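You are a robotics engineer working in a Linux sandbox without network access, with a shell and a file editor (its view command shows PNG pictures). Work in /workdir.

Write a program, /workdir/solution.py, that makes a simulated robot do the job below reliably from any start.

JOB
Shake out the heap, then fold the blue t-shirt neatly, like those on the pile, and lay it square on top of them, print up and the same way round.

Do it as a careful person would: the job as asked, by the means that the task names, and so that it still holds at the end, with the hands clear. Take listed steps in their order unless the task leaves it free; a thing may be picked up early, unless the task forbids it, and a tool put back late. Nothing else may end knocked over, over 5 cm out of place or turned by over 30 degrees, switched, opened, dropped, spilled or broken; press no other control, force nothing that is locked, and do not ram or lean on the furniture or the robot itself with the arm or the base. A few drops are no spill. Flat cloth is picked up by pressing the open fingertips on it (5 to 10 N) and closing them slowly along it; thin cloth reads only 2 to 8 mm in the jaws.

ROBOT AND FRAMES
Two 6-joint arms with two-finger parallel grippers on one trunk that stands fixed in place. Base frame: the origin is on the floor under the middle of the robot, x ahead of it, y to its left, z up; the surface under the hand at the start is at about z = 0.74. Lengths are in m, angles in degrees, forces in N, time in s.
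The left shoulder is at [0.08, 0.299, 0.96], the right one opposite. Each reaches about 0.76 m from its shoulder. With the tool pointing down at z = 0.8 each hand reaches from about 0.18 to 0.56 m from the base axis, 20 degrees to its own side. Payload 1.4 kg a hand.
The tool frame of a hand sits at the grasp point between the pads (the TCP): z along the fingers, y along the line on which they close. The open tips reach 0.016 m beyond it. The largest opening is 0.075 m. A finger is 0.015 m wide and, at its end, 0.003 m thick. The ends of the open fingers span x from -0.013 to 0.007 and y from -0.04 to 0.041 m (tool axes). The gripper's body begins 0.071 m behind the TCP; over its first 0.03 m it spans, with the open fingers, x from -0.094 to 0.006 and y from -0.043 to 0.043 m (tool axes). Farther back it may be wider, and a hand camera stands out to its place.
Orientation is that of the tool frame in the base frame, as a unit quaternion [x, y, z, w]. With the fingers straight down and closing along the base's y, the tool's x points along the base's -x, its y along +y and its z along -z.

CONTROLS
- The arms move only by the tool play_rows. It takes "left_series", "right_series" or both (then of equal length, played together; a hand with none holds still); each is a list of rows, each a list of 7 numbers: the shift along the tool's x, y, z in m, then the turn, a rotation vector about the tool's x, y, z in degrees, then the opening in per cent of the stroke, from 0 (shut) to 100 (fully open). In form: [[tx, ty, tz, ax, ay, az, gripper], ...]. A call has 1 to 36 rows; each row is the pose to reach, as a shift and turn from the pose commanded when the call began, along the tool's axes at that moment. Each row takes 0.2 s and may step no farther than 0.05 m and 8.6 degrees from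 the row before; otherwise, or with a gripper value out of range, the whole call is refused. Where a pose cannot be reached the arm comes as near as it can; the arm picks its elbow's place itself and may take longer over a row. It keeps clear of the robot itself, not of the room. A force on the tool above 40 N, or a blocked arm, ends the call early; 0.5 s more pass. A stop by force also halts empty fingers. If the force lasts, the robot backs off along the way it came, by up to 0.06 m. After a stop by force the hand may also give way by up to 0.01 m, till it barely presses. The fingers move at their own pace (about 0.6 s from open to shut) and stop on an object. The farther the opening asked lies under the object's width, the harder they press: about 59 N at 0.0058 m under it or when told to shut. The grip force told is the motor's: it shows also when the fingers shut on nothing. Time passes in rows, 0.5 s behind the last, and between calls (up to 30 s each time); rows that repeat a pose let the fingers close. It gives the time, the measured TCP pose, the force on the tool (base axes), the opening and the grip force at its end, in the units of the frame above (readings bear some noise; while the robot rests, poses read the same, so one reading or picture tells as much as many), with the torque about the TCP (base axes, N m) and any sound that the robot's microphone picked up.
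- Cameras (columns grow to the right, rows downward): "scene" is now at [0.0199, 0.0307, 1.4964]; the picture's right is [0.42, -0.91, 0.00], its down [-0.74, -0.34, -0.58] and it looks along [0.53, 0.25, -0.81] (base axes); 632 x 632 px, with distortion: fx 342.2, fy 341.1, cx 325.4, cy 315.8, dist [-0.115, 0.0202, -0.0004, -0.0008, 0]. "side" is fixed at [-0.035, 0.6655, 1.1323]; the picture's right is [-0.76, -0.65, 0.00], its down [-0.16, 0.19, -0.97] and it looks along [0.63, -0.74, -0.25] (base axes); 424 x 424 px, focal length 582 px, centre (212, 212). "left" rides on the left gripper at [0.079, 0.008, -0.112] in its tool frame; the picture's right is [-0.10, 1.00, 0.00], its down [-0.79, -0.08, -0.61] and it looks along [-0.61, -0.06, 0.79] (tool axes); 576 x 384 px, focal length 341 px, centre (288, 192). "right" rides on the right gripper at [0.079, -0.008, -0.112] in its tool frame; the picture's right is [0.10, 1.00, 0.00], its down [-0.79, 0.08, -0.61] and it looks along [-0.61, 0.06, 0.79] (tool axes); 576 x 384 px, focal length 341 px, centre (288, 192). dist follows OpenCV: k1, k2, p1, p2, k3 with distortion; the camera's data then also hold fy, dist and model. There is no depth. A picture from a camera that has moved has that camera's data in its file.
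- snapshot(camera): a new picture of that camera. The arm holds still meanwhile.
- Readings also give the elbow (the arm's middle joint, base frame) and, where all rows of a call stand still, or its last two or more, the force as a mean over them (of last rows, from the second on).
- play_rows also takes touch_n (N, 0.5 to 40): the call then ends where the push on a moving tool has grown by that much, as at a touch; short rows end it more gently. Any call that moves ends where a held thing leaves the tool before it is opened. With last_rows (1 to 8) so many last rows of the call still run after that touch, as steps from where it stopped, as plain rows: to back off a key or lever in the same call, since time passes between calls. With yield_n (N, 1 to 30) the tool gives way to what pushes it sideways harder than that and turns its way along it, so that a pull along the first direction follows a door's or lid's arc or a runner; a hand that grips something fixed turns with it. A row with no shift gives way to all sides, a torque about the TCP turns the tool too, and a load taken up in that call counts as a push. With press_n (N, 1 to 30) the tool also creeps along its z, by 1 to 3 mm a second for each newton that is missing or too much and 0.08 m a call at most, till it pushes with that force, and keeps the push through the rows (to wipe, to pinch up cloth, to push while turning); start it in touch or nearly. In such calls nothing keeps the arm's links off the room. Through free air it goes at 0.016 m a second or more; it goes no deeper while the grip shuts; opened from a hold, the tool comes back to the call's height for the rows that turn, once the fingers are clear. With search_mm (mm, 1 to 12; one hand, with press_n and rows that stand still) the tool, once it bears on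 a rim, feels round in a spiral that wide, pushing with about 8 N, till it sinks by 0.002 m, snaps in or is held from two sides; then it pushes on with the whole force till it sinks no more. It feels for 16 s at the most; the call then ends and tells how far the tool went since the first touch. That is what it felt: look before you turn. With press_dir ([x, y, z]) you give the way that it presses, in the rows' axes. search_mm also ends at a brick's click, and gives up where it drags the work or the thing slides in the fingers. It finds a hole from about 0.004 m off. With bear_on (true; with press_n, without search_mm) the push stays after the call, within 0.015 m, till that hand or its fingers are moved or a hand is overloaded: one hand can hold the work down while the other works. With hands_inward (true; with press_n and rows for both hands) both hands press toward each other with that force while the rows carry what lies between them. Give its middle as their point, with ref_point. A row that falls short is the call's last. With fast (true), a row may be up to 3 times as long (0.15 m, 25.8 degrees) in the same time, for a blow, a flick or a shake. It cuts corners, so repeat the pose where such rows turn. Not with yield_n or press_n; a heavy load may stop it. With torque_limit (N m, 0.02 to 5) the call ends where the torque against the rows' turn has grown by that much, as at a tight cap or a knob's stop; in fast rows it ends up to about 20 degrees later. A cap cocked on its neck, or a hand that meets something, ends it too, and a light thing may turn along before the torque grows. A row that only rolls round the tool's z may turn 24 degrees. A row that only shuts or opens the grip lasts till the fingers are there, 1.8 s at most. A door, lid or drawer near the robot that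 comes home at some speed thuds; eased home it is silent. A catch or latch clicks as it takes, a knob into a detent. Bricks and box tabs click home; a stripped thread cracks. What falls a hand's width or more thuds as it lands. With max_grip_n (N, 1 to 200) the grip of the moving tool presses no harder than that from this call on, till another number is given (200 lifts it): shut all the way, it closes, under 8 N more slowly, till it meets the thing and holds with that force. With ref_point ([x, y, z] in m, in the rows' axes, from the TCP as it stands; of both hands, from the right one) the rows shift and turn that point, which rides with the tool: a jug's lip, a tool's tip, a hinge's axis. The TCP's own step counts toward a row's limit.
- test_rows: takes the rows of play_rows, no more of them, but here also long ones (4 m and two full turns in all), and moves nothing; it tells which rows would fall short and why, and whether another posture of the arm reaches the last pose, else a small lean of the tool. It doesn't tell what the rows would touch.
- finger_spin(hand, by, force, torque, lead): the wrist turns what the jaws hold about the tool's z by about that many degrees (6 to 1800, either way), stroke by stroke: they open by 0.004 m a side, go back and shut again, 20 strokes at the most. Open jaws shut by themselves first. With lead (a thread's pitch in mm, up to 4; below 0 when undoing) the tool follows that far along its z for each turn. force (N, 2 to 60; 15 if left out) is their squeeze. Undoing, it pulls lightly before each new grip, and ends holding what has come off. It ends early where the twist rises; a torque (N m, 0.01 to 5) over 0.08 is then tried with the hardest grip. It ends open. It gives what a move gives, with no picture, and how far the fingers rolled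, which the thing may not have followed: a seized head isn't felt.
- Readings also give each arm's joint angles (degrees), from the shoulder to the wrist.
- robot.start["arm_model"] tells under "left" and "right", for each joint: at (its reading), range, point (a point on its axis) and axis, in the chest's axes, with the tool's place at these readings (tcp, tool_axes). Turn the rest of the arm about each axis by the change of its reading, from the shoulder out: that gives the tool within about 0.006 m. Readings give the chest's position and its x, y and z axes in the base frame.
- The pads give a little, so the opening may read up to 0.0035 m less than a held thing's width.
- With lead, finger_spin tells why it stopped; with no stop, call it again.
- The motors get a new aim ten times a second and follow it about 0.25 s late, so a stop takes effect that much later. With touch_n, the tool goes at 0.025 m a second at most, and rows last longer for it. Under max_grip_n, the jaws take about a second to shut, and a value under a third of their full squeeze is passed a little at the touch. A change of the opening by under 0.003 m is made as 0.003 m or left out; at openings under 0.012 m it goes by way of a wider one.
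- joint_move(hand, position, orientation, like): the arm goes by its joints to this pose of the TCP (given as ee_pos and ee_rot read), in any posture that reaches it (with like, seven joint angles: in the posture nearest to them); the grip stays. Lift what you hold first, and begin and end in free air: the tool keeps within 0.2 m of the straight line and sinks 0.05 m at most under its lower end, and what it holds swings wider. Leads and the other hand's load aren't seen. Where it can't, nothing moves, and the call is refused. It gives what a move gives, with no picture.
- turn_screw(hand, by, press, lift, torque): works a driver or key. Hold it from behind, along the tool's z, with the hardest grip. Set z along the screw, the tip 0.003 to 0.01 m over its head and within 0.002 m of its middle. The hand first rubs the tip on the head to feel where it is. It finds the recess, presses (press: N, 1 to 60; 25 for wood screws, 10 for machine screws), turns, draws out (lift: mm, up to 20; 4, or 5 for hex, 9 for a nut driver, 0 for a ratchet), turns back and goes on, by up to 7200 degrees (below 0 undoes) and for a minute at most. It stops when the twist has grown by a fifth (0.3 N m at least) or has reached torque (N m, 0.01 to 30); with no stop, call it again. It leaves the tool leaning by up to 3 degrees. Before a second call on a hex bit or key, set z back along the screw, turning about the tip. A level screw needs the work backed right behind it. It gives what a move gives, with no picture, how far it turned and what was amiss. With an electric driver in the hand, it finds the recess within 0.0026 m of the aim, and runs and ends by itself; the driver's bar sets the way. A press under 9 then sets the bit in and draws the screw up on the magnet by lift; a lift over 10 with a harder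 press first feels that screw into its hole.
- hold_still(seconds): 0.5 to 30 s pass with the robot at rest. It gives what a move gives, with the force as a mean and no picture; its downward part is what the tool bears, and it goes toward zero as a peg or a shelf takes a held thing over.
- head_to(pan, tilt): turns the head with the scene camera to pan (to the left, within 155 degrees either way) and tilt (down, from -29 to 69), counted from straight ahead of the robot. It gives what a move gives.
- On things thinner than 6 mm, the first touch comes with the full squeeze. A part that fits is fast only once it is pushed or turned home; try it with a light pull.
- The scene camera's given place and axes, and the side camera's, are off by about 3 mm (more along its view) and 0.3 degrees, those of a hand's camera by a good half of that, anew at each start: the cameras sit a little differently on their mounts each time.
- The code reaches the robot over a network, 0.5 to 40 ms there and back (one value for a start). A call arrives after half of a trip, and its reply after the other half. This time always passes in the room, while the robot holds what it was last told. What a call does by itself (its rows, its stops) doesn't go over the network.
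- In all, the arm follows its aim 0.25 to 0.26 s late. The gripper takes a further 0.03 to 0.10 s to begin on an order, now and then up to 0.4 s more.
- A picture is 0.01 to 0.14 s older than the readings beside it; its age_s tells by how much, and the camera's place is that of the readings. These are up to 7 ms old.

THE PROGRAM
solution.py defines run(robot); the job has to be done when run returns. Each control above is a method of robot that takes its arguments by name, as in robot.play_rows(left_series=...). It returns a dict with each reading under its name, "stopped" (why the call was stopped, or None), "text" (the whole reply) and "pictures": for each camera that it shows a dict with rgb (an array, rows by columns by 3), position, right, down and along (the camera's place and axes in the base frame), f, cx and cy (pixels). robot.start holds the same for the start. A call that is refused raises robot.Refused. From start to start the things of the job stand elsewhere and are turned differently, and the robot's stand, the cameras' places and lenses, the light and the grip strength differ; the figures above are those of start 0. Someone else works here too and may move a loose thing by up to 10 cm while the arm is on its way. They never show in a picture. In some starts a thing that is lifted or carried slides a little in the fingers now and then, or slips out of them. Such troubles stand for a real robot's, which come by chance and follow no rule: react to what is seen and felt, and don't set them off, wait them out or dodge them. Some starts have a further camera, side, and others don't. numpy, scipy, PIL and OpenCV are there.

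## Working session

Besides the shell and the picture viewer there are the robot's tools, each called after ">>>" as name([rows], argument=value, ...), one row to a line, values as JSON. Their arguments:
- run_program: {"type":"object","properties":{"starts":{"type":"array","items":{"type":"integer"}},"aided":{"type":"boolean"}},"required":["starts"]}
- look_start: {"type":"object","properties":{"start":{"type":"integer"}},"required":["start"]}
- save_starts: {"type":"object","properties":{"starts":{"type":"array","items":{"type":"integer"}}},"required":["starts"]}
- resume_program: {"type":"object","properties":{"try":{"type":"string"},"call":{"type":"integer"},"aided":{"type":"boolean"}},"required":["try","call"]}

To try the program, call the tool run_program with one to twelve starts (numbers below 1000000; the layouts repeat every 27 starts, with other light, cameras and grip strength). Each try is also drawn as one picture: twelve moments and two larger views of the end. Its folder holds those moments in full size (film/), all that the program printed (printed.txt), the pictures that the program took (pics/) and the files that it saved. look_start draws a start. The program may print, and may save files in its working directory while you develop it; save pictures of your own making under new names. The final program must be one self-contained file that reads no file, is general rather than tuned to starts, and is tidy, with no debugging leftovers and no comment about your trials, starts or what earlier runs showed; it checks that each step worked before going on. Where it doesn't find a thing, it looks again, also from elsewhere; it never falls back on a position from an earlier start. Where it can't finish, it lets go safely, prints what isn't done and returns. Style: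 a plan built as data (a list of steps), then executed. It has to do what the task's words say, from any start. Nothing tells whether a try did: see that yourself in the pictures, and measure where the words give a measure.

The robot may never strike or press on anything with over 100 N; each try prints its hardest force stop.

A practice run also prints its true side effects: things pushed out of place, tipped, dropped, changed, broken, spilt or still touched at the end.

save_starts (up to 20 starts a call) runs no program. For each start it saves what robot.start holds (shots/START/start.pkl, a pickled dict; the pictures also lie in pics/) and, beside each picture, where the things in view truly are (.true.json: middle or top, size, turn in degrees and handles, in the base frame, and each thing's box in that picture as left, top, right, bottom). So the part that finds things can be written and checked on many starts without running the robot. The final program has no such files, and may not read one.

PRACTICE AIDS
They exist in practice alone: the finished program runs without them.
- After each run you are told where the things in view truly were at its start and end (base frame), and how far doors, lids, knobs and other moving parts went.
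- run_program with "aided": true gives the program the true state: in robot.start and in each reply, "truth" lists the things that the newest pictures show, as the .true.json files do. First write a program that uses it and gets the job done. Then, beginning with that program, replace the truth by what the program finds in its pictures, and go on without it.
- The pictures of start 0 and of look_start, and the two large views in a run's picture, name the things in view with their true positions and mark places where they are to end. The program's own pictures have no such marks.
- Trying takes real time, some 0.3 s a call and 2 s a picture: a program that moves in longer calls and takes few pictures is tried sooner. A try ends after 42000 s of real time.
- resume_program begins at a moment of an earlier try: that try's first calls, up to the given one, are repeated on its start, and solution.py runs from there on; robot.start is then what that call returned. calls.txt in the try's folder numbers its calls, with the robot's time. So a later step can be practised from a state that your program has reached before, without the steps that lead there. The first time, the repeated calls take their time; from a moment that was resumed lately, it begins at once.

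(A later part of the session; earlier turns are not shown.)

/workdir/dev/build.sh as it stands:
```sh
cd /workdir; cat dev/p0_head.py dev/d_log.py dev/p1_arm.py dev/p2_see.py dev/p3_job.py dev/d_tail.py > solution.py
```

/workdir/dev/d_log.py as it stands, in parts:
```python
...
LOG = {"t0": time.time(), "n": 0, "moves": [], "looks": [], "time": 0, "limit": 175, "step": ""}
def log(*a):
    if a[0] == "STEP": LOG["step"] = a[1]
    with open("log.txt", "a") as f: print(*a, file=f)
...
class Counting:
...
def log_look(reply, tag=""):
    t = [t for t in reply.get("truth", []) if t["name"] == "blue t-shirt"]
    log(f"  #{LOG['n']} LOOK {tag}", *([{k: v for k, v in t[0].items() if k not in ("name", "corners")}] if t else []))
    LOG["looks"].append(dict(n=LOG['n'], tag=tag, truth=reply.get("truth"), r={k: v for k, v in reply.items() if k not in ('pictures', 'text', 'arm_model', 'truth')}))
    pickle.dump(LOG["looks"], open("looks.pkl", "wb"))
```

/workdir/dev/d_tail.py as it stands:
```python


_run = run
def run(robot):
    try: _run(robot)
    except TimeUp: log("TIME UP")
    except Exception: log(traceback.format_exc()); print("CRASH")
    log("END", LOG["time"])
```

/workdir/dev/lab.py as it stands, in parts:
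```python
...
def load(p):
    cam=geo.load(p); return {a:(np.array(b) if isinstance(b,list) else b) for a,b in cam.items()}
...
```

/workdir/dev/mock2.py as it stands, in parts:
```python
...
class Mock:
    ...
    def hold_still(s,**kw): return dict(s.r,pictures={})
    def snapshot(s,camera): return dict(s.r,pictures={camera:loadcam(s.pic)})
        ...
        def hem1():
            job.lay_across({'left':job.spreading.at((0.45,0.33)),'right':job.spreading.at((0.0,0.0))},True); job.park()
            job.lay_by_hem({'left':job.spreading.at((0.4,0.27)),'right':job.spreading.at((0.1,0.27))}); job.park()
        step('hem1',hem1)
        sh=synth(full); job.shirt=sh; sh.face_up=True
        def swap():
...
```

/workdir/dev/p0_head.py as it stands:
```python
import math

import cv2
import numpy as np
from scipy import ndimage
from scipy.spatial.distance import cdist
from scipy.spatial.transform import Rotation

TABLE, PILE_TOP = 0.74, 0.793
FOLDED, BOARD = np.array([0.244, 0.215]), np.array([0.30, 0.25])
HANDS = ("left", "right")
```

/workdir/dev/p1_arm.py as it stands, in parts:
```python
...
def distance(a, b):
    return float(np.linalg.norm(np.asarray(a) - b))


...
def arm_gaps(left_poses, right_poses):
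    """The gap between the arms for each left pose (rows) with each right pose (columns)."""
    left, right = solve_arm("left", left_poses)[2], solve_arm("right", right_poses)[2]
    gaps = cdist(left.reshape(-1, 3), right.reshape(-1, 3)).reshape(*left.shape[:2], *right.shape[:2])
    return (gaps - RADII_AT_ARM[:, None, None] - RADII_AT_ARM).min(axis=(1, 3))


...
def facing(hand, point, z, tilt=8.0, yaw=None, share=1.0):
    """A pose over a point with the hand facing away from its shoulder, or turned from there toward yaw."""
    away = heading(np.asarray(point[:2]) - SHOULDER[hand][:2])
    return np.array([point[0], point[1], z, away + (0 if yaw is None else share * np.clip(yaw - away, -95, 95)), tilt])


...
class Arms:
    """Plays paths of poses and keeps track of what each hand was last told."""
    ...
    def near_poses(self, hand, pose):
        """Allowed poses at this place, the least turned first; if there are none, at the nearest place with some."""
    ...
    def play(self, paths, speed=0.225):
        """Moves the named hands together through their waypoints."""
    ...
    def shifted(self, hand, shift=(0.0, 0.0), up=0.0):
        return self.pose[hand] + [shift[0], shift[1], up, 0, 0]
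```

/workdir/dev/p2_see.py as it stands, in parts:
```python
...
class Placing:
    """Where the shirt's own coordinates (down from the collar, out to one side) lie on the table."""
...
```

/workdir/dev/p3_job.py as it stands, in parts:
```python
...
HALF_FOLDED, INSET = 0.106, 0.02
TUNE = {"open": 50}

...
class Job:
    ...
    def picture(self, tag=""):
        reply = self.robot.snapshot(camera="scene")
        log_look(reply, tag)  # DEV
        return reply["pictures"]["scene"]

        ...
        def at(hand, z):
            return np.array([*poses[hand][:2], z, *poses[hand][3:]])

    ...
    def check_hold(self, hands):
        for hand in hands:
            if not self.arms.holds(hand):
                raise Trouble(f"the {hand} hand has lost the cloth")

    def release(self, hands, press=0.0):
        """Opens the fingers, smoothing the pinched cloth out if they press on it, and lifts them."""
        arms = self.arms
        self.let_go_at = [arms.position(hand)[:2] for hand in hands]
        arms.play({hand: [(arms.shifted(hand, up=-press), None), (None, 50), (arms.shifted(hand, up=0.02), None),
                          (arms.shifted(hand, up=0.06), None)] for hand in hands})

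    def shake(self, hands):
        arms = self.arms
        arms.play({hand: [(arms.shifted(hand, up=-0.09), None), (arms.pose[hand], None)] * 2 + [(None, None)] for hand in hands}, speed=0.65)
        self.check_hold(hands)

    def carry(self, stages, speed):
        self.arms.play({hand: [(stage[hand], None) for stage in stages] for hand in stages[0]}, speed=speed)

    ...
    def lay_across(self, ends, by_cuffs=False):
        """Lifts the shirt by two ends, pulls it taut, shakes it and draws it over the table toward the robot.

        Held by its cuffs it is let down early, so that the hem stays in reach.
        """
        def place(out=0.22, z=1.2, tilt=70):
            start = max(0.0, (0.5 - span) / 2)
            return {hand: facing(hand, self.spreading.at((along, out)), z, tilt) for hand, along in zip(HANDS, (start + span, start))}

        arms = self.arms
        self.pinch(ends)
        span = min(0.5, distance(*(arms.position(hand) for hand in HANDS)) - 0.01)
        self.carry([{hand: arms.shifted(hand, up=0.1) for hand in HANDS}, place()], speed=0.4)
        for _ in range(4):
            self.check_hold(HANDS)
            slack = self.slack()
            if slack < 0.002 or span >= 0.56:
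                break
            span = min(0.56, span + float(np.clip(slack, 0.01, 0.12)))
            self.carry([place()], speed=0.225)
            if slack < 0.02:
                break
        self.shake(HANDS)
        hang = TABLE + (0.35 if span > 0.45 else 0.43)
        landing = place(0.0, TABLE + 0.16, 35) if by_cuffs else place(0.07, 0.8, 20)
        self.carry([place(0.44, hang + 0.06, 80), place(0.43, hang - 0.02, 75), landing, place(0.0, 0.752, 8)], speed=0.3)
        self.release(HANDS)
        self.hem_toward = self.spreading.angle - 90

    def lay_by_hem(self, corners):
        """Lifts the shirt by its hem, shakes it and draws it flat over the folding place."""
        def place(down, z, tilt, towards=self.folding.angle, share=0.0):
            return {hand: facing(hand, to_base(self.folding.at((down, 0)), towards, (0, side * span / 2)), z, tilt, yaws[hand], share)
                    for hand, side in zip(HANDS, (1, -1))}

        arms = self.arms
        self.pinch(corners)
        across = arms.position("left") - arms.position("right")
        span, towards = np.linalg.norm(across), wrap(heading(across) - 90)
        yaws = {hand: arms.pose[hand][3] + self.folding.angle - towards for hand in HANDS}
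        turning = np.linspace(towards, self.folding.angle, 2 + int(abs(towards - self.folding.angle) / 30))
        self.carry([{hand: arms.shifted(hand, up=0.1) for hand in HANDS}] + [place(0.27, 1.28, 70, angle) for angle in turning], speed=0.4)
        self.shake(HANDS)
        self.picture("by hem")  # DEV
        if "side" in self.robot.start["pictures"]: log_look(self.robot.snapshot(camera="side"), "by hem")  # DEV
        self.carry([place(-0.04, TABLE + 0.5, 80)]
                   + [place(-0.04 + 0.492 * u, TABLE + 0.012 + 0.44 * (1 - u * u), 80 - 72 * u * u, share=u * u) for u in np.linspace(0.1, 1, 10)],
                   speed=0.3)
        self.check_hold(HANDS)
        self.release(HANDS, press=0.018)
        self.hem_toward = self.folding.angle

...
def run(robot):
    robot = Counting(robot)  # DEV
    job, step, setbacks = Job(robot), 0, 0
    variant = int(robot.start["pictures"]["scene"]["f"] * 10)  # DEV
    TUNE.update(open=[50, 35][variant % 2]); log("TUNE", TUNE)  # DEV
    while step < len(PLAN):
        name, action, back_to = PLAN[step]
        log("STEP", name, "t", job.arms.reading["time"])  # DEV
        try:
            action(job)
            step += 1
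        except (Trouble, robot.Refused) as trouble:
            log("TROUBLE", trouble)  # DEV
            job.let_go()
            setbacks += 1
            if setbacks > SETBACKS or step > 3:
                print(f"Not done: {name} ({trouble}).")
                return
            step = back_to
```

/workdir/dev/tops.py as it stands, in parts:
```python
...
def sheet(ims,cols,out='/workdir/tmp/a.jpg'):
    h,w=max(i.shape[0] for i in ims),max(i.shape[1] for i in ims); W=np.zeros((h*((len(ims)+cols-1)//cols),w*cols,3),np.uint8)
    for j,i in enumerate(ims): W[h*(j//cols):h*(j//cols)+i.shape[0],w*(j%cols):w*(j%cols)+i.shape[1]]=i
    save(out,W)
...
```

```bash
cd /workdir; sed -i "s/job.spreading.at((0.0,0.0))/job.spreading.at((0.02,0.04))/; s/sh=synth(full); job.shirt=sh;/job.hem_toward=job.folding.angle; sh=synth(full); job.shirt=sh;/" dev/mock2.py; python3 dev/mock2.py 7 12 2>&1 | cut -c1-100; python3 dev/mock2.py 2 3 >/dev/null; awk '/STEP swap/{f=1} f' tmp/mock/log.txt | grep -vE "LOOK|0.17 " | sed 's/err=.*//; s/array//g; s/real=[0-9]*//' | cut -c1-200 | head -120
```

```text
13 survey ok 2 | 13 shake ok 12 | 13 round ok 28 | 13 hem1 ok 39 | {'left': array([ 0.382, -0.064]),
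13 swap ok 23 | 13 face down ok 21 | [{'left': array([0.631, 0.368]), 'right': array([0.184, 0.205])
13 near ok 9 | 13 far ok 11 | 13 hem ok 13 | 13 pile ok 29 | 15 survey ok 2 | 15 shake ok 12 | 15 ro
15 swap ok 23 | 15 face down ok 21 | [{'left': array([0.623, 0.376]), 'right': array([0.176, 0.213])
15 near ok 9 | 15 far ok 11 | 15 hem ok 12 | 15 pile ok 29 | 23 survey ok 2 | 23 shake ok 12 | 23 ro
23 swap ok 23 | 23 face down ok 21 | [{'left': array([0.615, 0.384]), 'right': array([0.168, 0.221])
23 near ok 8 | 23 far ok 11 | 23 hem ok 12 | 23 pile ok 28 | 25 survey ok 2 | 25 shake ok 12 | 25 ro
25 swap ok 23 | 25 face down ok 21 | [{'left': array([0.615, 0.384]), 'right': array([0.168, 0.221])
25 near ok 8 | 25 far ok 11 | 25 hem ok 12 | 25 pile ok 29 | 8 survey ok 2 | 8 shake ok 12 | 8 round
8 swap ok 23 | 8 face down ok 21 | [{'left': array([0.623, 0.376]), 'right': array([0.176, 0.213])},
8 near ok 8 | 8 far ok 11 | 8 hem ok 12 | 8 pile ok 29 | 
STEP swap
  body misfit 0.0007 area 0.171 [ 0.494 -0.107] -81.925 face up True
  grips {'left': ([ 0.34, -0.11]), 'right': ([ 0.642, -0.068])} {'left': ([  0.336,  -0.104,   0.723, -55.67 ,  26.   ]), 'right': ([ 0.631, -0.073,  0.716, 21.733, 32.   ])} 0.038
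  grips {'left': ([ 0.34, -0.11]), 'right': ([ 0.642, -0.068])} {'left': ([  0.336,  -0.104,   0.723, -55.67 ,  26.   ]), 'right': ([ 0.631, -0.073,  0.716, 21.733, 32.   ])} 0.038
  #45 t=80.2  rows=8 gap=0.036
      l [ 0.336 -0.104  0.85 ] y-56 t32 
      r [ 0.631 -0.073  0.85 ] y22 t38 
      TEXT ['']
  #46 t=82.2  rows=7 gap=0.037
      l [ 0.336 -0.104  0.723] y-56 t26 
      r [ 0.631 -0.073  0.716] y22 t32 
      TEXT ['']
  #47 t=85.8  rows=15 gap=0.036
      l [0.612 0.113 1.28 ] y-19 t82 
      r [0.319 0.072 1.28 ] y55 t70 
      TEXT ['']
  #48 t=87.4  rows=5
      l [0.612 0.113 1.28 ] y-19 t82 
      r [0.319 0.072 1.28 ] y55 t70 
      TEXT ['']
  #51 t=95.2  rows=36 gap=-0.005
      l [0.617 0.079 0.976] y-62 t51 
      r [0.324 0.038 0.976] y5 t45 
      TEXT ['']
  #52 t=97.8  rows=10
      l [ 0.638 -0.067  0.752] y-43 t47 
      r [ 0.344 -0.108  0.752] y-61 t8 
      TEXT ['']
  #53 t=99.6  rows=6
      l [ 0.638 -0.067  0.812] y-43 t50 
      r [ 0.344 -0.108  0.812] y-61 t8 
      TEXT ['']
  #54 t=102.0  rows=9
      TEXT ['']
STEP face down
  body misfit 0.0007 area 0.171 [ 0.494 -0.107] -81.925 face up False
  grips {'left': ([ 0.64 , -0.064]), 'right': ([ 0.34, -0.11])} {'left': ([  0.621,  -0.052,   0.712, -32.112,  41.   ]), 'right': ([ 0.337, -0.112,  0.728, 34.16 ,  8.   ])} 0.074
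  grips {'left': ([ 0.64 , -0.064]), 'right': ([ 0.34, -0.11])} {'left': ([  0.621,  -0.052,   0.712, -32.112,  41.   ]), 'right': ([ 0.337, -0.112,  0.728, 34.16 ,  8.   ])} 0.074
  #55 t=104.2  rows=8
      l [ 0.621 -0.052  0.85 ] y-32 t44 
      r [ 0.337 -0.112  0.85 ] y34 t8 
      TEXT ['']
  #56 t=106.2  rows=7
      l [ 0.621 -0.052  0.712] y-32 t41 
      r [ 0.337 -0.112  0.728] y34 t8 
      TEXT ['']
  #57 t=108.8  rows=10
      l [0.61  0.113 1.28 ] y-19 t82 
      r [0.322 0.072 1.28 ] y55 t70 
      TEXT ['']
  #58 t=110.4  rows=5
      l [0.61  0.113 1.28 ] y-19 t82 
      r [0.322 0.072 1.28 ] y55 t70 
      TEXT ['']
  #61 t=118.2  rows=36 gap=-0.004
      l [ 0.628 -0.019  0.836] y-35 t43 
      r [ 0.34  -0.059  0.836] y32 t22 
      TEXT ['']
  #62 t=119.2  rows=2
      l [ 0.635 -0.067  0.752] y-36 t47 
      r [ 0.347 -0.108  0.752] y30 t8 
      TEXT ['']
  #63 t=120.6  rows=4
      l [ 0.635 -0.067  0.812] y-36 t47 
      r [ 0.347 -0.108  0.812] y30 t8 
      TEXT ['']
  #64 t=123.0  rows=9
      TEXT ['']
  flat misfit 0.0011 area 0.171 [0.428 0.36 ] -82.0 False
  sleeves [(([0.704, 0.272]), 1), (([0.186, 0.2  ]), -1)] area 0.171
STEP near
  grips {'left': ([0.224, 0.19 ]), 'right': ([ 0.34 , -0.112])} {'left': ([  0.221,   0.192,   0.728, -40.821, -13.   ]), 'right': ([ 0.337, -0.114,  0.728, 28.334,  8.   ])} 0.125
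  #66 t=125.0  rows=7
      l [0.221 0.192 0.85 ] y-41 t-13 
      r [ 0.337 -0.114  0.85 ] y28 t8 
      TEXT ['']
  #67 t=127.0  rows=7
      l [0.221 0.192 0.728] y-41 t-13 
      r [ 0.337 -0.114  0.728] y28 t8 
      TEXT ['']
  #68 t=130.6  rows=15
      l [0.464 0.226 0.748] y-41 t8 
      r [ 0.437 -0.1    0.748] y28 t8 
      TEXT ['']
  #70 t=132.0  rows=4
      l [0.464 0.226 0.808] y-41 t8 
      r [ 0.437 -0.1    0.808] y28 t8 
      TEXT ['']
STEP far
  #71 t=134.0  rows=7
      TEXT ['']
  near edge at collar -0.106 hem -0.106
  grips {'left': ([0.67 , 0.252]), 'right': ([ 0.644, -0.068])} {'left': ([ 0.658,  0.253,  0.716, -4.499, 26.   ]), 'right': ([ 0.633, -0.073,  0.715, 21.666, 32.   ])} 0.225
  #73 t=136.0  rows=7
      l [0.658 0.253 0.85 ] y-4 t32 
      r [ 0.633 -0.073  0.85 ] y22 t35 
      TEXT ['']
  #74 t=138.0  rows=7
      l [0.658 0.253 0.716] y-4 t26 
      r [ 0.633 -0.073  0.715] y22 t32 
      TEXT ['']
  #75 t=141.2  rows=13
      l [0.446 0.223 0.748] y-4 t8 
      r [ 0.56  -0.083  0.748] y22 t14 
      TEXT ['']
  #77 t=142.6  rows=4
      l [0.446 0.223 0.808] y-4 t8 
      r [ 0.56  -0.083  0.808] y22 t17 
      TEXT ['']
STEP hem
  #78 t=144.6  rows=7
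      TEXT ['']
  strip [0.46  0.127] -82.0 [0.472 0.215]
  grips {'left': ([ 0.577, -0.074]), 'right': ([ 0.404, -0.099])} {'left': ([  0.567,  -0.067,   0.715, -41.916,  32.   ]), 'right': ([ 0.401, -0.101,  0.728, 59.001, 20.   ])} 0.035
  #80 t=146.8  rows=8 gap=0.040
      l [ 0.567 -0.067  0.85 ] y-42 t38 
      r [ 0.401 -0.101  0.85 ] y59 t23 
      TEXT ['']
  #81 t=148.8  rows=7 gap=0.033
      l [ 0.567 -0.067  0.715] y-42 t32 
```

```bash
cd /workdir; cat > tmp/gap.py <<'E'
exec(open('/workdir/dev/lab.py').read())
class R: start=pickle.load(open('/workdir/shots/0/start.pkl','rb'))
A=Arms(R)
for st in (Placing((0.428,0.36),-82),Placing((0.452,0.335),-90),Placing((0.356,0.416),-70)):
    print(st.origin,st.angle)
    for u in (0,0.15,0.3,0.45,0.6,0.8):
        down,z=-0.04+0.492*u,TABLE+0.012+0.44*(1-u*u)+(0.03 if u==0 else 0)
        opts={}
        for h,s in zip(HANDS,(1,-1)):
            p=facing(h,st.at((down,s*0.15)),z,70)
            o=A.near_poses(h,p); opts[h]=o; moved=distance(o[0,:3],p[:3])
            opts[h+'m']=moved; opts[h+'p']=p
        g=arm_gaps(opts['left'][::2],opts['right'][::2])
        l,r=opts['left'][::2],opts['right'][::2]
        cost=np.hypot(np.linalg.norm((l-opts['leftp'])[:,3:],axis=1)[:,None],np.linalg.norm((r-opts['rightp'])[:,3:],axis=1))+3000*np.maximum(0.035-g,0)
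        i,j=np.unravel_index(np.argmin(cost),g.shape)
        print(u,'max gap %.3f'%g.max(),'best %.3f'%g[i,j],l[i],r[j],'facing %.0f %.0f'%(opts['leftp'][3],opts['rightp'][3]),'moved %.3f %.3f'%(opts['leftm'],opts['rightm']))
E
python3 tmp/gap.py
```

```text
[0.428 0.36 ] -82.0
0 max gap 0.007 best 0.007 [ 0.571  0.42   1.222 19.268 76.   ] [  0.274   0.379   1.222  96.509 124.   ] facing 13 73 moved 0.000 0.000
0.15 max gap 0.039 best 0.033 [  0.581   0.347   1.182 -24.803  73.   ] [ 0.284  0.306  1.182 81.69  91.   ] facing 5 70 moved 0.000 0.000
0.3 max gap 0.084 best 0.045 [ 0.592  0.274  1.152 -2.766 70.   ] [ 0.294  0.233  1.152 66.241 70.   ] facing -3 66 moved 0.000 0.000
0.45 max gap 0.128 best 0.086 [  0.602   0.201   1.103 -10.331  70.   ] [ 0.305  0.159  1.103 61.962 70.   ] facing -10 62 moved 0.000 0.000
0.6 max gap 0.181 best 0.121 [  0.612   0.128   1.034 -17.29   70.   ] [ 0.315  0.086  1.034 56.581 70.   ] facing -17 57 moved 0.000 0.000
0.8 max gap 0.239 best 0.138 [  0.626   0.031   0.91  -25.453  70.   ] [ 0.329 -0.011  0.91  47.084 70.   ] facing -25 47 moved 0.000 0.000
[0.452 0.335] -90.0
0 max gap 0.015 best 0.015 [  0.602   0.375   1.222 -58.122 103.   ] [  0.302   0.375   1.222  76.276 100.   ] facing 8 70 moved 0.000 0.000
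0.15 max gap 0.029 best 0.020 [  0.602   0.301   1.182 -17.873  67.   ] [ 0.302  0.301  1.182 74.074 94.   ] facing 0 68 moved 0.000 0.000
0.3 max gap 0.070 best 0.035 [ 0.602  0.227  1.152 -7.629 70.   ] [ 0.302  0.227  1.152 65.352 73.   ] facing -8 65 moved 0.000 0.000
0.45 max gap 0.118 best 0.075 [  0.602   0.154   1.103 -15.115  70.   ] [ 0.302  0.154  1.103 61.92  70.   ] facing -15 62 moved 0.000 0.000
0.6 max gap 0.167 best 0.110 [  0.602   0.08    1.034 -22.111  70.   ] [ 0.302  0.08   1.034 57.496 70.   ] facing -22 57 moved 0.000 0.000
0.8 max gap 0.226 best 0.131 [  0.602  -0.019   0.91  -30.448  70.   ] [ 0.302 -0.019  0.91  49.305 70.   ] facing -30 49 moved 0.000 0.000
[0.356 0.416] -70.0
0 max gap 0.009 best 0.009 [ 0.483  0.505  1.222 31.83  70.   ] [  0.201   0.402   1.222 102.619 124.   ] facing 26 79 moved 0.000 0.000
0.15 max gap 0.040 best 0.034 [ 0.509  0.436  1.182 -7.185 67.   ] [ 0.227  0.333  1.182 99.253 94.   ] facing 17 75 moved 0.000 0.000
0.3 max gap 0.085 best 0.049 [ 0.534  0.366  1.152  7.954 70.   ] [ 0.252  0.264  1.152 71.201 70.   ] facing 8 71 moved 0.000 0.000
0.45 max gap 0.140 best 0.094 [ 0.559  0.297  1.103 -0.363 70.   ] [ 0.277  0.194  1.103 66.287 70.   ] facing -0 66 moved 0.000 0.000
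0.6 max gap 0.195 best 0.127 [ 0.584  0.227  1.034 -7.875 70.   ] [ 0.302  0.125  1.034 60.302 70.   ] facing -8 60 moved 0.000 0.000
0.8 max gap 0.262 best 0.145 [  0.618   0.135   0.91  -16.473  70.   ] [ 0.336  0.032  0.91  50.3   70.   ] facing -16 50 moved 0.000 0.000
```

```bash
cd /workdir; cat > dev/chain.py <<'E'
"""2D hanging strip under a lagging hand; rows = (down, height) each 0.2 s"""
import numpy as np
def sim(rows,L=0.45,N=16,drag=1.0,mu=0.8,bend=0.002,tau=0.1,T=None,dt=0.002,floor=lambda x:0*x):
    rows=np.array(rows,float); seg=L/N
    p=np.stack([np.full(N+1,rows[0,0]),rows[0,1]-seg*np.arange(N+1)],1); v=np.zeros_like(p)
    h1=rows[0].copy(); h=rows[0].copy(); out=[]; T=T or 0.2*len(rows)+0.6
    for k in range(int(T/dt)):
        t=k*dt; tt=(np.floor(t/0.1)+0.5)*0.1/0.2
        c=np.array([np.interp(tt,np.arange(len(rows)),rows[:,i]) for i in (0,1)])
        h1+=(c-h1)*dt/tau; h+=(h1-h)*dt/tau
        v[:,1]-=9.81*dt; v*=1-drag*dt
        q=p+v*dt; q[0]=h; pen=np.maximum(floor(q[:,0])-q[:,1],0); push=np.zeros(N+1)
        for it in range(25):
            for o in (0,1):
                d=q[o+1::2]-q[o:-1:2]; n=np.linalg.norm(d,axis=1,keepdims=True); e=d*(1-seg/n)/2
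                q[o:-1:2]+=e; q[o+1::2]-=e; q[0]=h
            pen=np.maximum(floor(q[:,0])-q[:,1],0); q[:,1]+=pen; push+=pen
        m=(q[:-2]+q[2:])/2-q[1:-1]; q[1:-1]+=bend*m; q[:-2]-=bend*m/2; q[2:]-=bend*m/2; q[0]=h
        dx=q[:,0]-p[:,0]; q[:,0]-=np.sign(dx)*np.minimum(abs(dx),mu*push)
        v=(q-p)/dt; p=q
        if k%int(0.1/dt)==0: out.append(p.copy())
    return np.array(out)
def draw(out,xr=(-0.2,0.5),zr=(-0.02,0.55),res=0.0015):
    import cv2
    im=np.full((int((zr[1]-zr[0])/res),int((xr[1]-xr[0])/res),3),255,np.uint8)
    px=lambda P:np.stack([(P[:,0]-xr[0])/res,(zr[1]-P[:,1])/res],1).astype(np.int32)
    cv2.polylines(im,[px(np.array([[0,-1],[0,1.]]))],False,(200,200,200))
    for i,P in enumerate(out): f=i/len(out); cv2.polylines(im,[px(P)],False,(int(255*f),0,int(255*(1-f))),1,cv2.LINE_AA)
    return im
E
cat > tmp/c1.py <<'E'
import sys; sys.path.insert(0,'/workdir/dev')
from chain import *; from tops import sheet
ims=[]
tail=[(0.14,0.39),(0.21,0.33),(0.275,0.265),(0.33,0.2),(0.385,0.13),(0.425,0.06),(0.452,0.012)]
for rows in ([(0.32,0.52),(0.24,0.51),(0.16,0.49),(0.08,0.46)]+tail,
             [(0.38,0.52),(0.28,0.52),(0.17,0.50),(0.07,0.47),(0.10,0.39),(0.18,0.33),(0.26,0.265)]+tail[3:]):
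  for drag in (0.5,2.5,5):
    o=sim(rows,drag=drag); ims.append(draw(o)); print(drag,'min tip %.3f final tip %.3f min hand %.3f'%(o[:,-1,0].min(),o[-1,-1,0],o[:,0,0].min()))
sheet(ims,3)
E
python3 tmp/c1.py
```

```text
0.5 min tip 0.046 final tip 0.138 min hand 0.119
2.5 min tip 0.117 final tip 0.117 min hand 0.119
5 min tip 0.174 final tip 0.174 min hand 0.119
0.5 min tip -0.015 final tip 0.152 min hand 0.105
2.5 min tip 0.099 final tip 0.115 min hand 0.105
5 min tip 0.174 final tip 0.174 min hand 0.105
```

```bash
cd /workdir; grep -n "by shoulders" runs/011_start0/log.txt | head -2 | cut -c1-260; sed -n 14,24p runs/011_start0/calls.txt | cut -c1-120
cat > dev/x_swing.py <<'E'

def run(robot):
    robot = Counting(robot); LOG["limit"] = 1e9
    arms = Arms(robot)
    def watch(n):
        for k in range(n):
            r = robot.snapshot(camera="scene"); t = [t for t in r["truth"] if t["name"] == "blue t-shirt"][0]
            log("t %.2f age %.2f" % (r["time"], r["pictures"]["scene"].get("age_s", -1)), "hand", np.round(r["right_ee_pos"], 3), "hem", np.mean(t["own_corners"][:2], axis=0), "centre", t["centre"])
            time.sleep(0.1)
    arms.play({h: [(arms.shifted(h, (0, d), 0.02), None) for d in (-0.04,)] for h in HANDS}, speed=0.1)
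    robot.hold_still(seconds=1.5)
    watch(1)
    arms.play({h: [(arms.shifted(h, (0, d)), None) for d in (0.11, 0.22)] for h in HANDS}, speed=0.7)
    watch(18)
E
cat dev/p0_head.py dev/d_log.py dev/p1_arm.py dev/x_swing.py > solution.py
```

```text
46:  #19 LOOK by shoulders {'centre': [0.484, -0.001, 1.09], 'top_z': 1.332, 'own_corners': [[0.518, 0.037, 0.84], [0.385, 0.004, 0.835], [0.344, -0.031, 1.128], [0.592, -0.012, 1.116]], 'lies_open': 0.12, 'neck': [0.495, 0.003, 1.304]}
47:  #20 LOOK by shoulders {'centre': [0.483, -0.002, 1.087], 'top_z': 1.329, 'own_corners': [[0.521, 0.04, 0.838], [0.395, -0.001, 0.831], [0.339, -0.033, 1.127], [0.594, -0.011, 1.113]], 'lies_open': 0.11, 'neck': [0.494, 0.002, 1.301]}
14 22.0 s snapshot
15 24.5 s play_rows
16 27.5 s play_rows
17 29.8 s play_rows
18 31.5 s play_rows
19 31.6 s snapshot
20 31.6 s snapshot
21 35.7 s play_rows
22 37.6 s play_rows
23 40.4 s play_rows
24 40.4 s snapshot
```

>>> resume_program(try="011_start0", call=20, aided=true)

```text
start 0: the program crashed; ended at 35 s after 3 calls; force stops 0; side effects: open day tee is still touched; picture: runs/012_start0/film.png
truly, at the start (base frame, m): blue t-shirt middle [0.52, 0.261, 0.775], its own corners (two of the hem, then the upper outer ends) [[0.525, 0.341, 0.742], [0.543, 0.266, 0.741], [0.422, 0.244, 0.741], [0.593, 0.322, 0.743]], the middle of its top edge [0.467, 0.17, 0.741], 17% lying open; folded blue t-shirt middle [0.491, -0.302, 0.783], turned -86.0 degrees; folded blue t-shirt middle [0.485, -0.297, 0.762], turned -89.0 degrees
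truly, at the end (base frame, m): blue t-shirt middle [0.472, -0.044, 1.092], its own corners (two of the hem, then the upper outer ends) [[0.527, -0.013, 0.834], [0.373, -0.054, 0.846], [0.349, -0.066, 1.138], [0.584, -0.065, 1.111]], the middle of its top edge [0.495, -0.035, 1.306], 10% lying open
Traceback (most recent call last):
  File "solution.py", line 296, in run
    watch(1)
    ~~~~~^^^
  File "solution.py", line 292, in watch
    log("t %.2f age %.2f" % (r["time"], r["pictures"]["scene"].get("age_s", -1)), "hand", np.round(r["right_ee_pos"], 3), "hem", np.mean(t["own_corners"][:2], axis=0), "centre", t["centre"])
                             ~^^^^^^^^
KeyError: 'time'
```

```bash
cd /workdir; python3 - <<'E'
s=open('dev/x_swing.py').read()
s=s.replace('''log("t %.2f age %.2f" % (r["time"], r["pictures"]["scene"].get("age_s", -1)), "hand", np.round(r["right_ee_pos"], 3), "hem",''','''log(r["text"][:60].replace("\\n"," "), "age", r["pictures"]["scene"].get("age_s"), "neck", t["neck"], "hem",''')
open('dev/x_swing.py','w').write(s)
E
cat dev/p0_head.py dev/d_log.py dev/p1_arm.py dev/x_swing.py > solution.py
```

```text
(no output)
```

>>> resume_program(try="011_start0", call=20, aided=true)

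```text
start 0: the program ran to its end; ended at 38 s after 22 calls; force stops 0; side effects: open day tee is still touched; picture: runs/013_start0/film.png
truly, at the start (base frame, m): blue t-shirt middle [0.52, 0.261, 0.775], its own corners (two of the hem, then the upper outer ends) [[0.525, 0.341, 0.742], [0.543, 0.266, 0.741], [0.422, 0.244, 0.741], [0.593, 0.322, 0.743]], the middle of its top edge [0.467, 0.17, 0.741], 17% lying open; folded blue t-shirt middle [0.491, -0.302, 0.783], turned -86.0 degrees; folded blue t-shirt middle [0.485, -0.297, 0.762], turned -89.0 degrees
truly, at the end (base frame, m): blue t-shirt middle [0.5, 0.171, 1.084], its own corners (two of the hem, then the upper outer ends) [[0.528, 0.2, 0.838], [0.408, 0.182, 0.822], [0.372, 0.143, 1.107], [0.604, 0.157, 1.117]], the middle of its top edge [0.504, 0.179, 1.304], 9% lying open
```

```bash
cd /workdir; cut -c1-220 runs/013_start0/log.txt | sed 's/.*age/age/'; tail -22 runs/013_start0/calls.txt | cut -c1-12 | tr '\n' ' '
```

```text
  #1 t=32.8 real=8 rows=3 gap=0.042
      l [ 0.56  -0.037  1.313] y-37 t93 err=[ -1  -1 -24] F=[-9  6 -9] w=3.3
      r [ 0.408 -0.044  1.311] y40 t72 err=[ 0  3 -5] F=[-5 -2 -9] w=2.4
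age 0.025 neck [0.495, -0.036, 1.307] hem [ 0.45  -0.033  0.839] centre [0.474, -0.045, 1.092]
  #4 t=35.9 real=29 rows=2 gap=0.043
      l [0.56  0.183 1.313] y-37 t93 err=[ 14   0 -22] F=[4 4 6] w=3.3
      r [0.408 0.176 1.311] y40 t90 err=[  3  -6 -39] F=[2 4 3] w=2.4
age 0.036 neck [0.501, 0.178, 1.303] hem [0.494 0.149 0.827] centre [0.509, 0.168, 1.081]
age 0.042 neck [0.502, 0.174, 1.308] hem [0.503 0.302 0.85 ] centre [0.501, 0.21, 1.089]
age 0.049 neck [0.504, 0.18, 1.302] hem [0.48  0.351 0.871] centre [0.496, 0.226, 1.092]
age 0.033 neck [0.504, 0.18, 1.302] hem [0.477 0.309 0.855] centre [0.5, 0.217, 1.091]
age 0.049 neck [0.504, 0.179, 1.304] hem [0.499 0.227 0.833] centre [0.506, 0.192, 1.086]
age 0.023 neck [0.504, 0.178, 1.305] hem [0.51  0.156 0.831] centre [0.509, 0.166, 1.085]
age 0.03 neck [0.503, 0.177, 1.306] hem [0.493 0.118 0.834] centre [0.506, 0.149, 1.086]
age 0.023 neck [0.504, 0.178, 1.305] hem [0.465 0.126 0.833] centre [0.499, 0.147, 1.086]
age 0.03 neck [0.504, 0.178, 1.304] hem [0.454 0.158 0.833] centre [0.495, 0.158, 1.085]
age 0.047 neck [0.504, 0.179, 1.303] hem [0.452 0.196 0.833] centre [0.496, 0.175, 1.084]
age 0.02 neck [0.504, 0.179, 1.303] hem [0.459 0.223 0.833] centre [0.498, 0.184, 1.084]
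age 0.027 neck [0.504, 0.179, 1.304] hem [0.473 0.231 0.833] centre [0.502, 0.186, 1.084]
age 0.044 neck [0.504, 0.178, 1.304] hem [0.49  0.216 0.831] centre [0.505, 0.181, 1.084]
age 0.027 neck [0.504, 0.178, 1.304] hem [0.495 0.189 0.829] centre [0.506, 0.174, 1.084]
age 0.034 neck [0.504, 0.178, 1.304] hem [0.482 0.17  0.829] centre [0.504, 0.168, 1.084]
age 0.051 neck [0.504, 0.179, 1.304] hem [0.469 0.167 0.83 ] centre [0.501, 0.166, 1.084]
age 0.024 neck [0.504, 0.179, 1.304] hem [0.467 0.177 0.83 ] centre [0.5, 0.167, 1.084]
age 0.031 neck [0.504, 0.179, 1.304] hem [0.468 0.19  0.83 ] centre [0.5, 0.17, 1.084]
21 32.8 s pl 22 34.8 s ho 23 34.8 s sn 24 35.9 s pl 25 35.9 s sn 26 36.1 s sn 27 36.2 s sn 28 36.4 s sn 29 36.5 s sn 30 36.7 s sn 31 36.8 s sn 32 37.0 s sn 33 37.1 s sn 34 37.2 s sn 35 37.4 s sn 36 37.5 s sn 37 37.7 s sn 38 37.8 s sn 39 38.0 s sn 40 38.1 s sn 41 38.3 s sn 42 38.4 s sn 
```

```bash
cd /workdir; cat > tmp/c1.py <<'E'
import sys; sys.path.insert(0,'/workdir/dev')
from chain import *
np.set_printoptions(precision=3,suppress=True,linewidth=200)
for drag,tau in ((1.0,0.1),(2,0.1),(2,0.03),(3,0.03)):
    o=sim([(0,1),(0.11,1),(0.22,1)],L=0.47,drag=drag,tau=tau,T=2.6); print(drag,tau,o[:,-1,0]-0.22)
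E
python3 tmp/c1.py; grep -iE "row|late|slow" runs/013_start0/printed.txt | head
```

```text
1.0 0.1 [-0.22  -0.22  -0.22  -0.22  -0.216 -0.184 -0.113 -0.014  0.085  0.142  0.146  0.11   0.06   0.    -0.06  -0.101 -0.111 -0.088 -0.037  0.016  0.053  0.072  0.075  0.059  0.027 -0.012]
2 0.1 [-0.22  -0.22  -0.22  -0.22  -0.217 -0.19  -0.129 -0.046  0.041  0.098  0.109  0.089  0.057  0.019 -0.02  -0.049 -0.061 -0.054 -0.031 -0.005  0.015  0.026  0.031  0.027  0.017  0.004]
2 0.03 [-0.22  -0.22  -0.22  -0.22  -0.201 -0.131 -0.023  0.081  0.147  0.146  0.094  0.044  0.006 -0.035 -0.067 -0.078 -0.065 -0.03   0.009  0.029  0.035  0.036  0.03   0.017  0.    -0.016]
3 0.03 [-0.22  -0.22  -0.22  -0.22  -0.204 -0.144 -0.053  0.038  0.104  0.111  0.077  0.043  0.018 -0.008 -0.03  -0.041 -0.039 -0.024 -0.004  0.007  0.012  0.014  0.014  0.01   0.005 -0.002]
```

```bash
cd /workdir; cat > tmp/c1.py <<'E'
import sys; sys.path.insert(0,'/workdir/dev')
from chain import *; from tops import sheet
ims=[]
tail=[(0.25,0.255),(0.32,0.19),(0.38,0.125),(0.425,0.06),(0.452,0.012)]
for rows in ([(0.33,0.52),(0.21,0.52),(0.09,0.49),(0.10,0.38),(0.17,0.32)]+tail,
             [(0.36,0.52),(0.23,0.52),(0.10,0.50),(0.10,0.41),(0.16,0.32)]+tail,
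             [(0.40,0.50),(0.30,0.50),(0.20,0.49),(0.10,0.46),(0.10,0.35),(0.17,0.31)]+tail):
  for drag,tau,st in ((2,0.03,1),(2,0.08,1),(3,0.03,1),(2,0.03,1.3)):
    r=np.array(rows); r=np.stack([np.interp(np.arange(0,len(r)*st)/st,np.arange(len(r)),r[:,i]) for i in (0,1)],1)
    o=sim(r,drag=drag,tau=tau); ims.append(draw(o,res=0.002)); print(drag,tau,st,'min tip %.3f final tip %.3f min hand %.3f'%(o[:,-1,0].min(),o[-1,-1,0],o[:,0,0].min()))
sheet(ims,4)
E
python3 tmp/c1.py
```

```text
2 0.03 1 min tip 0.109 final tip 0.172 min hand 0.097
2 0.08 1 min tip 0.142 final tip 0.172 min hand 0.110
3 0.03 1 min tip 0.150 final tip 0.172 min hand 0.097
2 0.03 1.3 min tip 0.102 final tip 0.116 min hand 0.098
2 0.03 1 min tip 0.072 final tip 0.116 min hand 0.100
2 0.08 1 min tip 0.119 final tip 0.172 min hand 0.112
3 0.03 1 min tip 0.133 final tip 0.172 min hand 0.100
2 0.03 1.3 min tip 0.049 final tip 0.115 min hand 0.103
2 0.03 1 min tip 0.138 final tip 0.172 min hand 0.100
2 0.08 1 min tip 0.143 final tip 0.172 min hand 0.112
3 0.03 1 min tip 0.166 final tip 0.172 min hand 0.100
2 0.03 1.3 min tip 0.099 final tip 0.116 min hand 0.100
```

```bash
cd /workdir; cat > tmp/c1.py <<'E'
import sys; sys.path.insert(0,'/workdir/dev')
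from chain import *; from tops import sheet
ims=[]
tail=[(0.25,0.25),(0.32,0.19),(0.38,0.125),(0.425,0.06),(0.452,0.012)]
for rows in ([(0.33,0.50),(0.21,0.50),(0.09,0.50),(0.09,0.47),(0.11,0.37),(0.18,0.3)]+tail,
             [(0.33,0.50),(0.21,0.50),(0.09,0.50),(0.09,0.49),(0.09,0.41),(0.16,0.31)]+tail,
             [(0.33,0.48),(0.21,0.48),(0.09,0.48),(0.09,0.46),(0.10,0.39),(0.17,0.31)]+tail):
  for drag,tau,st in ((2,0.03,1),(2,0.08,1),(3,0.03,1),(2,0.03,1.3)):
    r=np.array(rows); r=np.stack([np.interp(np.arange(0,len(r)*st)/st,np.arange(len(r)),r[:,i]) for i in (0,1)],1)
    o=sim(r,drag=drag,tau=tau,bend=0.01); ims.append(draw(o,res=0.002)); print(drag,tau,st,'min tip %.3f final tip %.3f min hand %.3f'%(o[:,-1,0].min(),o[-1,-1,0],o[:,0,0].min()))
sheet(ims,4)
E
python3 tmp/c1.py
```

```text
2 0.03 1 min tip -0.047 final tip 0.003 min hand 0.090
2 0.08 1 min tip 0.030 final tip 0.115 min hand 0.098
3 0.03 1 min tip 0.037 final tip 0.115 min hand 0.090
2 0.03 1.3 min tip -0.033 final tip 0.003 min hand 0.091
2 0.03 1 min tip -0.083 final tip 0.003 min hand 0.090
2 0.08 1 min tip -0.041 final tip 0.003 min hand 0.092
3 0.03 1 min tip -0.021 final tip 0.003 min hand 0.090
2 0.03 1.3 min tip -0.030 final tip 0.003 min hand 0.090
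2 0.03 1 min tip -0.079 final tip 0.003 min hand 0.090
2 0.08 1 min tip 0.040 final tip 0.115 min hand 0.096
3 0.03 1 min tip 0.054 final tip 0.115 min hand 0.090
2 0.03 1.3 min tip -0.031 final tip 0.003 min hand 0.091
```

View /workdir/tmp/a.jpg

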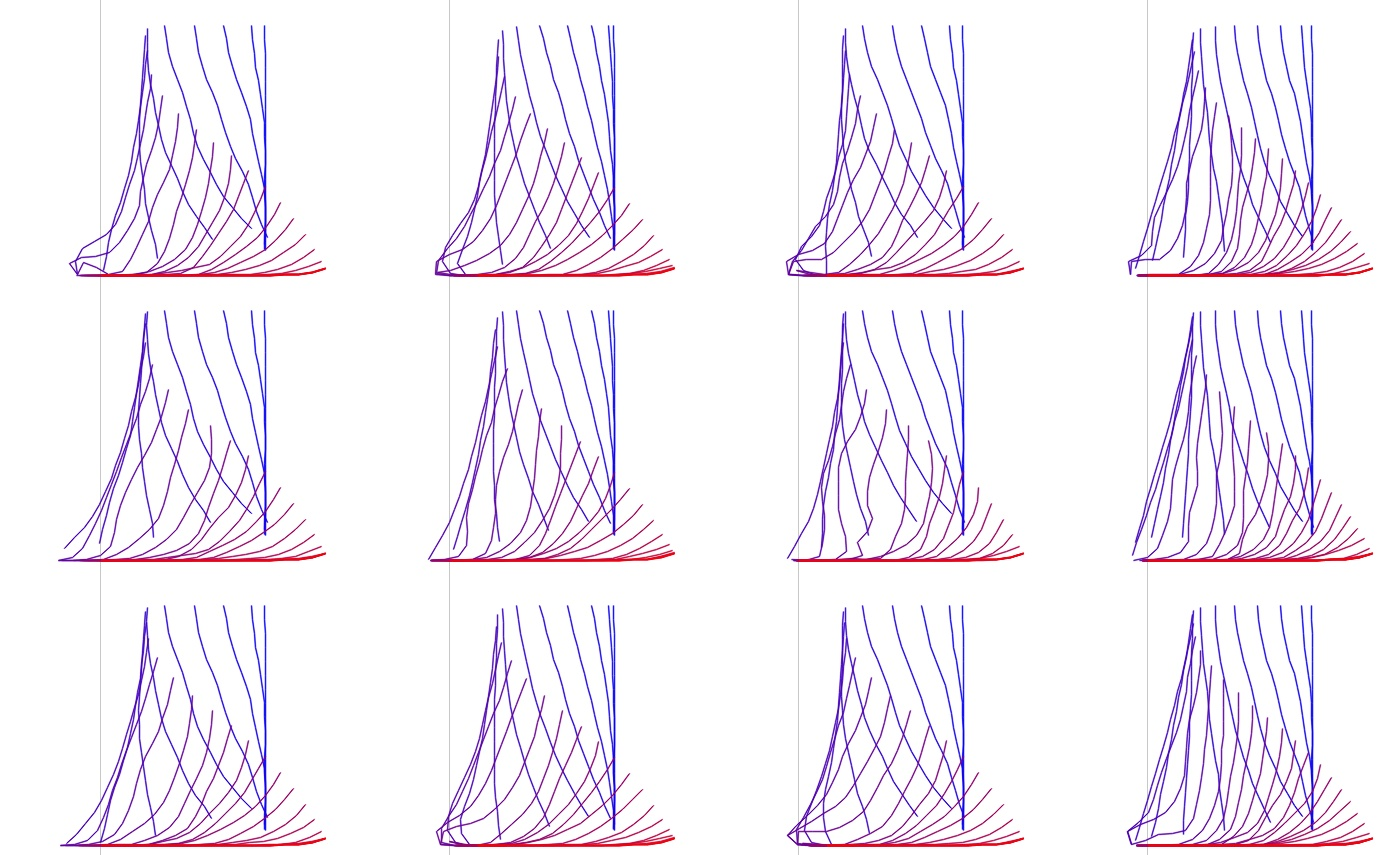

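```bash
cd /workdir; python3 - <<'E'
s=open('dev/p3_job.py').read()
a=s.index('        self.carry([{hand: arms.shifted(hand, up=0.1) for hand in HANDS}] + [place(0.27'); b=s.index('        self.check_hold(HANDS)\n        self.release(HANDS, press=0.018)')
s=s[:a]+'''        self.carry([{hand: arms.shifted(hand, up=0.1) for hand in HANDS}] + [place(0.34, 1.28, 70, angle) for angle in turning], speed=0.4)
        self.shake(HANDS)
        self.picture("by hem")  # DEV
        if "side" in self.robot.start["pictures"]: log_look(self.robot.snapshot(camera="side"), "by hem")  # DEV
        self.carry([place(down, TABLE + height, tilt, share=share) for down, height, tilt, share in FLING], speed=0.7)
'''+s[b:]
s=s.replace('TUNE = {"open": 50}','''# Rows of the swing that lays the shirt out: place along the shirt, height, tilt, and share of the hands' turn.
FLING = [(0.22, 0.53, 75, 0), (0.1, 0.53, 80, 0), (0.1, 0.515, 80, 0), (0.1, 0.43, 75, 0), (0.165, 0.33, 62, 0.05), (0.24, 0.26, 52, 0.15),
         (0.3, 0.2, 43, 0.3), (0.35, 0.145, 35, 0.45), (0.39, 0.095, 27, 0.6), (0.42, 0.055, 20, 0.75), (0.44, 0.028, 13, 0.9), (0.452, 0.012, 8, 1)]
TUNE = {"open": 50}''')
s=s.replace('''            action(job)
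            step += 1
''','''            action(job)
            step += 1
            if step == 1 and robot.start["time"] > 0: step = resume(job)  # DEV
''')
open('dev/p3_job.py','w').write(s)
E
cat > dev/d_resume.py <<'E'


def resume(job):
    LOG["limit"] = 1e9
    job.hem_toward = job.spreading.angle - 90
    return 2
E
cat dev/build.sh; echo 'cd /workdir/dev; cat p0_head.py d_log.py p1_arm.py p2_see.py p3_job.py d_resume.py d_tail.py > ../solution.py' > dev/build.sh; sh dev/build.sh
python3 dev/mock2.py 2 3 >/dev/null; python3 - <<'E'
import pickle,numpy as np
np.set_printoptions(precision=3,suppress=True,linewidth=200)
exec(open('/workdir/dev/lab.py').read())
M=pickle.load(open('/workdir/tmp/mock/moves.pkl','rb'))
n=0
for m in M:
    R=m['rows']
    if len(R[0])==2 and len(R)>=12 and R[0]['left'][2]>1.2 and R[-1]['left'][2]<0.76 and R[-1]['left'][1]<0:
        n+=1
        if n>2: break
        print(m['n'])
        for r in R: print(r['left'][:5],r['right'][:5],'%.3f'%arm_gaps(r['left'][None,:5],r['right'][None,:5])[0,0])
E
```

```text
cd /workdir; cat dev/p0_head.py dev/d_log.py dev/p1_arm.py dev/p2_see.py dev/p3_job.py dev/d_tail.py > solution.py
41
[  0.61    0.163   1.27  -13.944  78.   ] [ 0.307  0.121  1.27  59.574 75.   ] 0.061
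[  0.593   0.282   1.27  -25.905  89.   ] [ 0.29   0.24   1.27  66.876 83.   ] 0.037
[  0.593   0.282   1.255 -19.905  86.   ] [ 0.29   0.24   1.255 78.876 86.   ] 0.034
[ 0.593  0.282  1.17  -1.905 75.   ] [ 0.29   0.24   1.17  66.876 75.   ] 0.037
[  0.602   0.218   1.07  -12.021  62.   ] [ 0.3    0.175  1.07  58.506 62.   ] 0.083
[  0.613   0.144   1.    -24.955  52.   ] [ 0.31   0.101  1.    43.817 52.   ] 0.110
[  0.621   0.084   0.94  -37.783  43.   ] [ 0.318  0.042  0.94  24.408 43.   ] 0.096
[  0.628   0.035   0.885 -48.357  41.   ] [ 0.325 -0.008  0.885  5.009 35.   ] 0.087
[  0.634  -0.005   0.835 -57.316  45.   ] [  0.331  -0.047   0.835 -11.173  27.   ] 0.098
[  0.638  -0.035   0.795 -53.168  47.   ] [  0.335  -0.077   0.795 -25.71   20.   ] 0.107
[  0.641  -0.054   0.768 -54.32   49.   ] [  0.338  -0.097   0.768 -38.941  13.   ] 0.116
[  0.639  -0.064   0.752 -40.867  47.   ] [  0.339  -0.109   0.752 -47.285   8.   ] 0.102
50
[  0.605   0.163   1.27  -14.124  78.   ] [ 0.312  0.122  1.27  59.141 75.   ] 0.060
[  0.589   0.282   1.27  -19.994  86.   ] [ 0.295  0.24   1.27  72.481 86.   ] 0.032
[  0.589   0.282   1.255 -19.994  83.   ] [ 0.295  0.24   1.255 78.481 80.   ] 0.035
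[ 0.589  0.282  1.17  -1.994 75.   ] [ 0.295  0.24   1.17  66.481 75.   ] 0.036
[  0.598   0.217   1.07  -13.501  62.   ] [ 0.304  0.176  1.07  58.089 62.   ] 0.083
[  0.608   0.143   1.    -30.236  52.   ] [ 0.315  0.102  1.    43.379 52.   ] 0.112
[  0.617   0.084   0.94  -49.754  43.   ] [ 0.323  0.042  0.94  23.963 43.   ] 0.097
[  0.623   0.034   0.885 -62.019  44.   ] [ 0.33  -0.007  0.885  4.572 35.   ] 0.093
[  0.629  -0.006   0.835 -67.237  48.   ] [  0.336  -0.047   0.835 -14.421  27.   ] 0.100
[  0.633  -0.035   0.795 -71.575  56.   ] [  0.34   -0.077   0.795 -32.627  20.   ] 0.128
[  0.636  -0.055   0.768 -63.154  52.   ] [  0.342  -0.096   0.768 -49.71   13.   ] 0.124
[  0.638  -0.067   0.752 -43.427  47.   ] [  0.344  -0.108   0.752 -60.985   8.   ] 0.104
```

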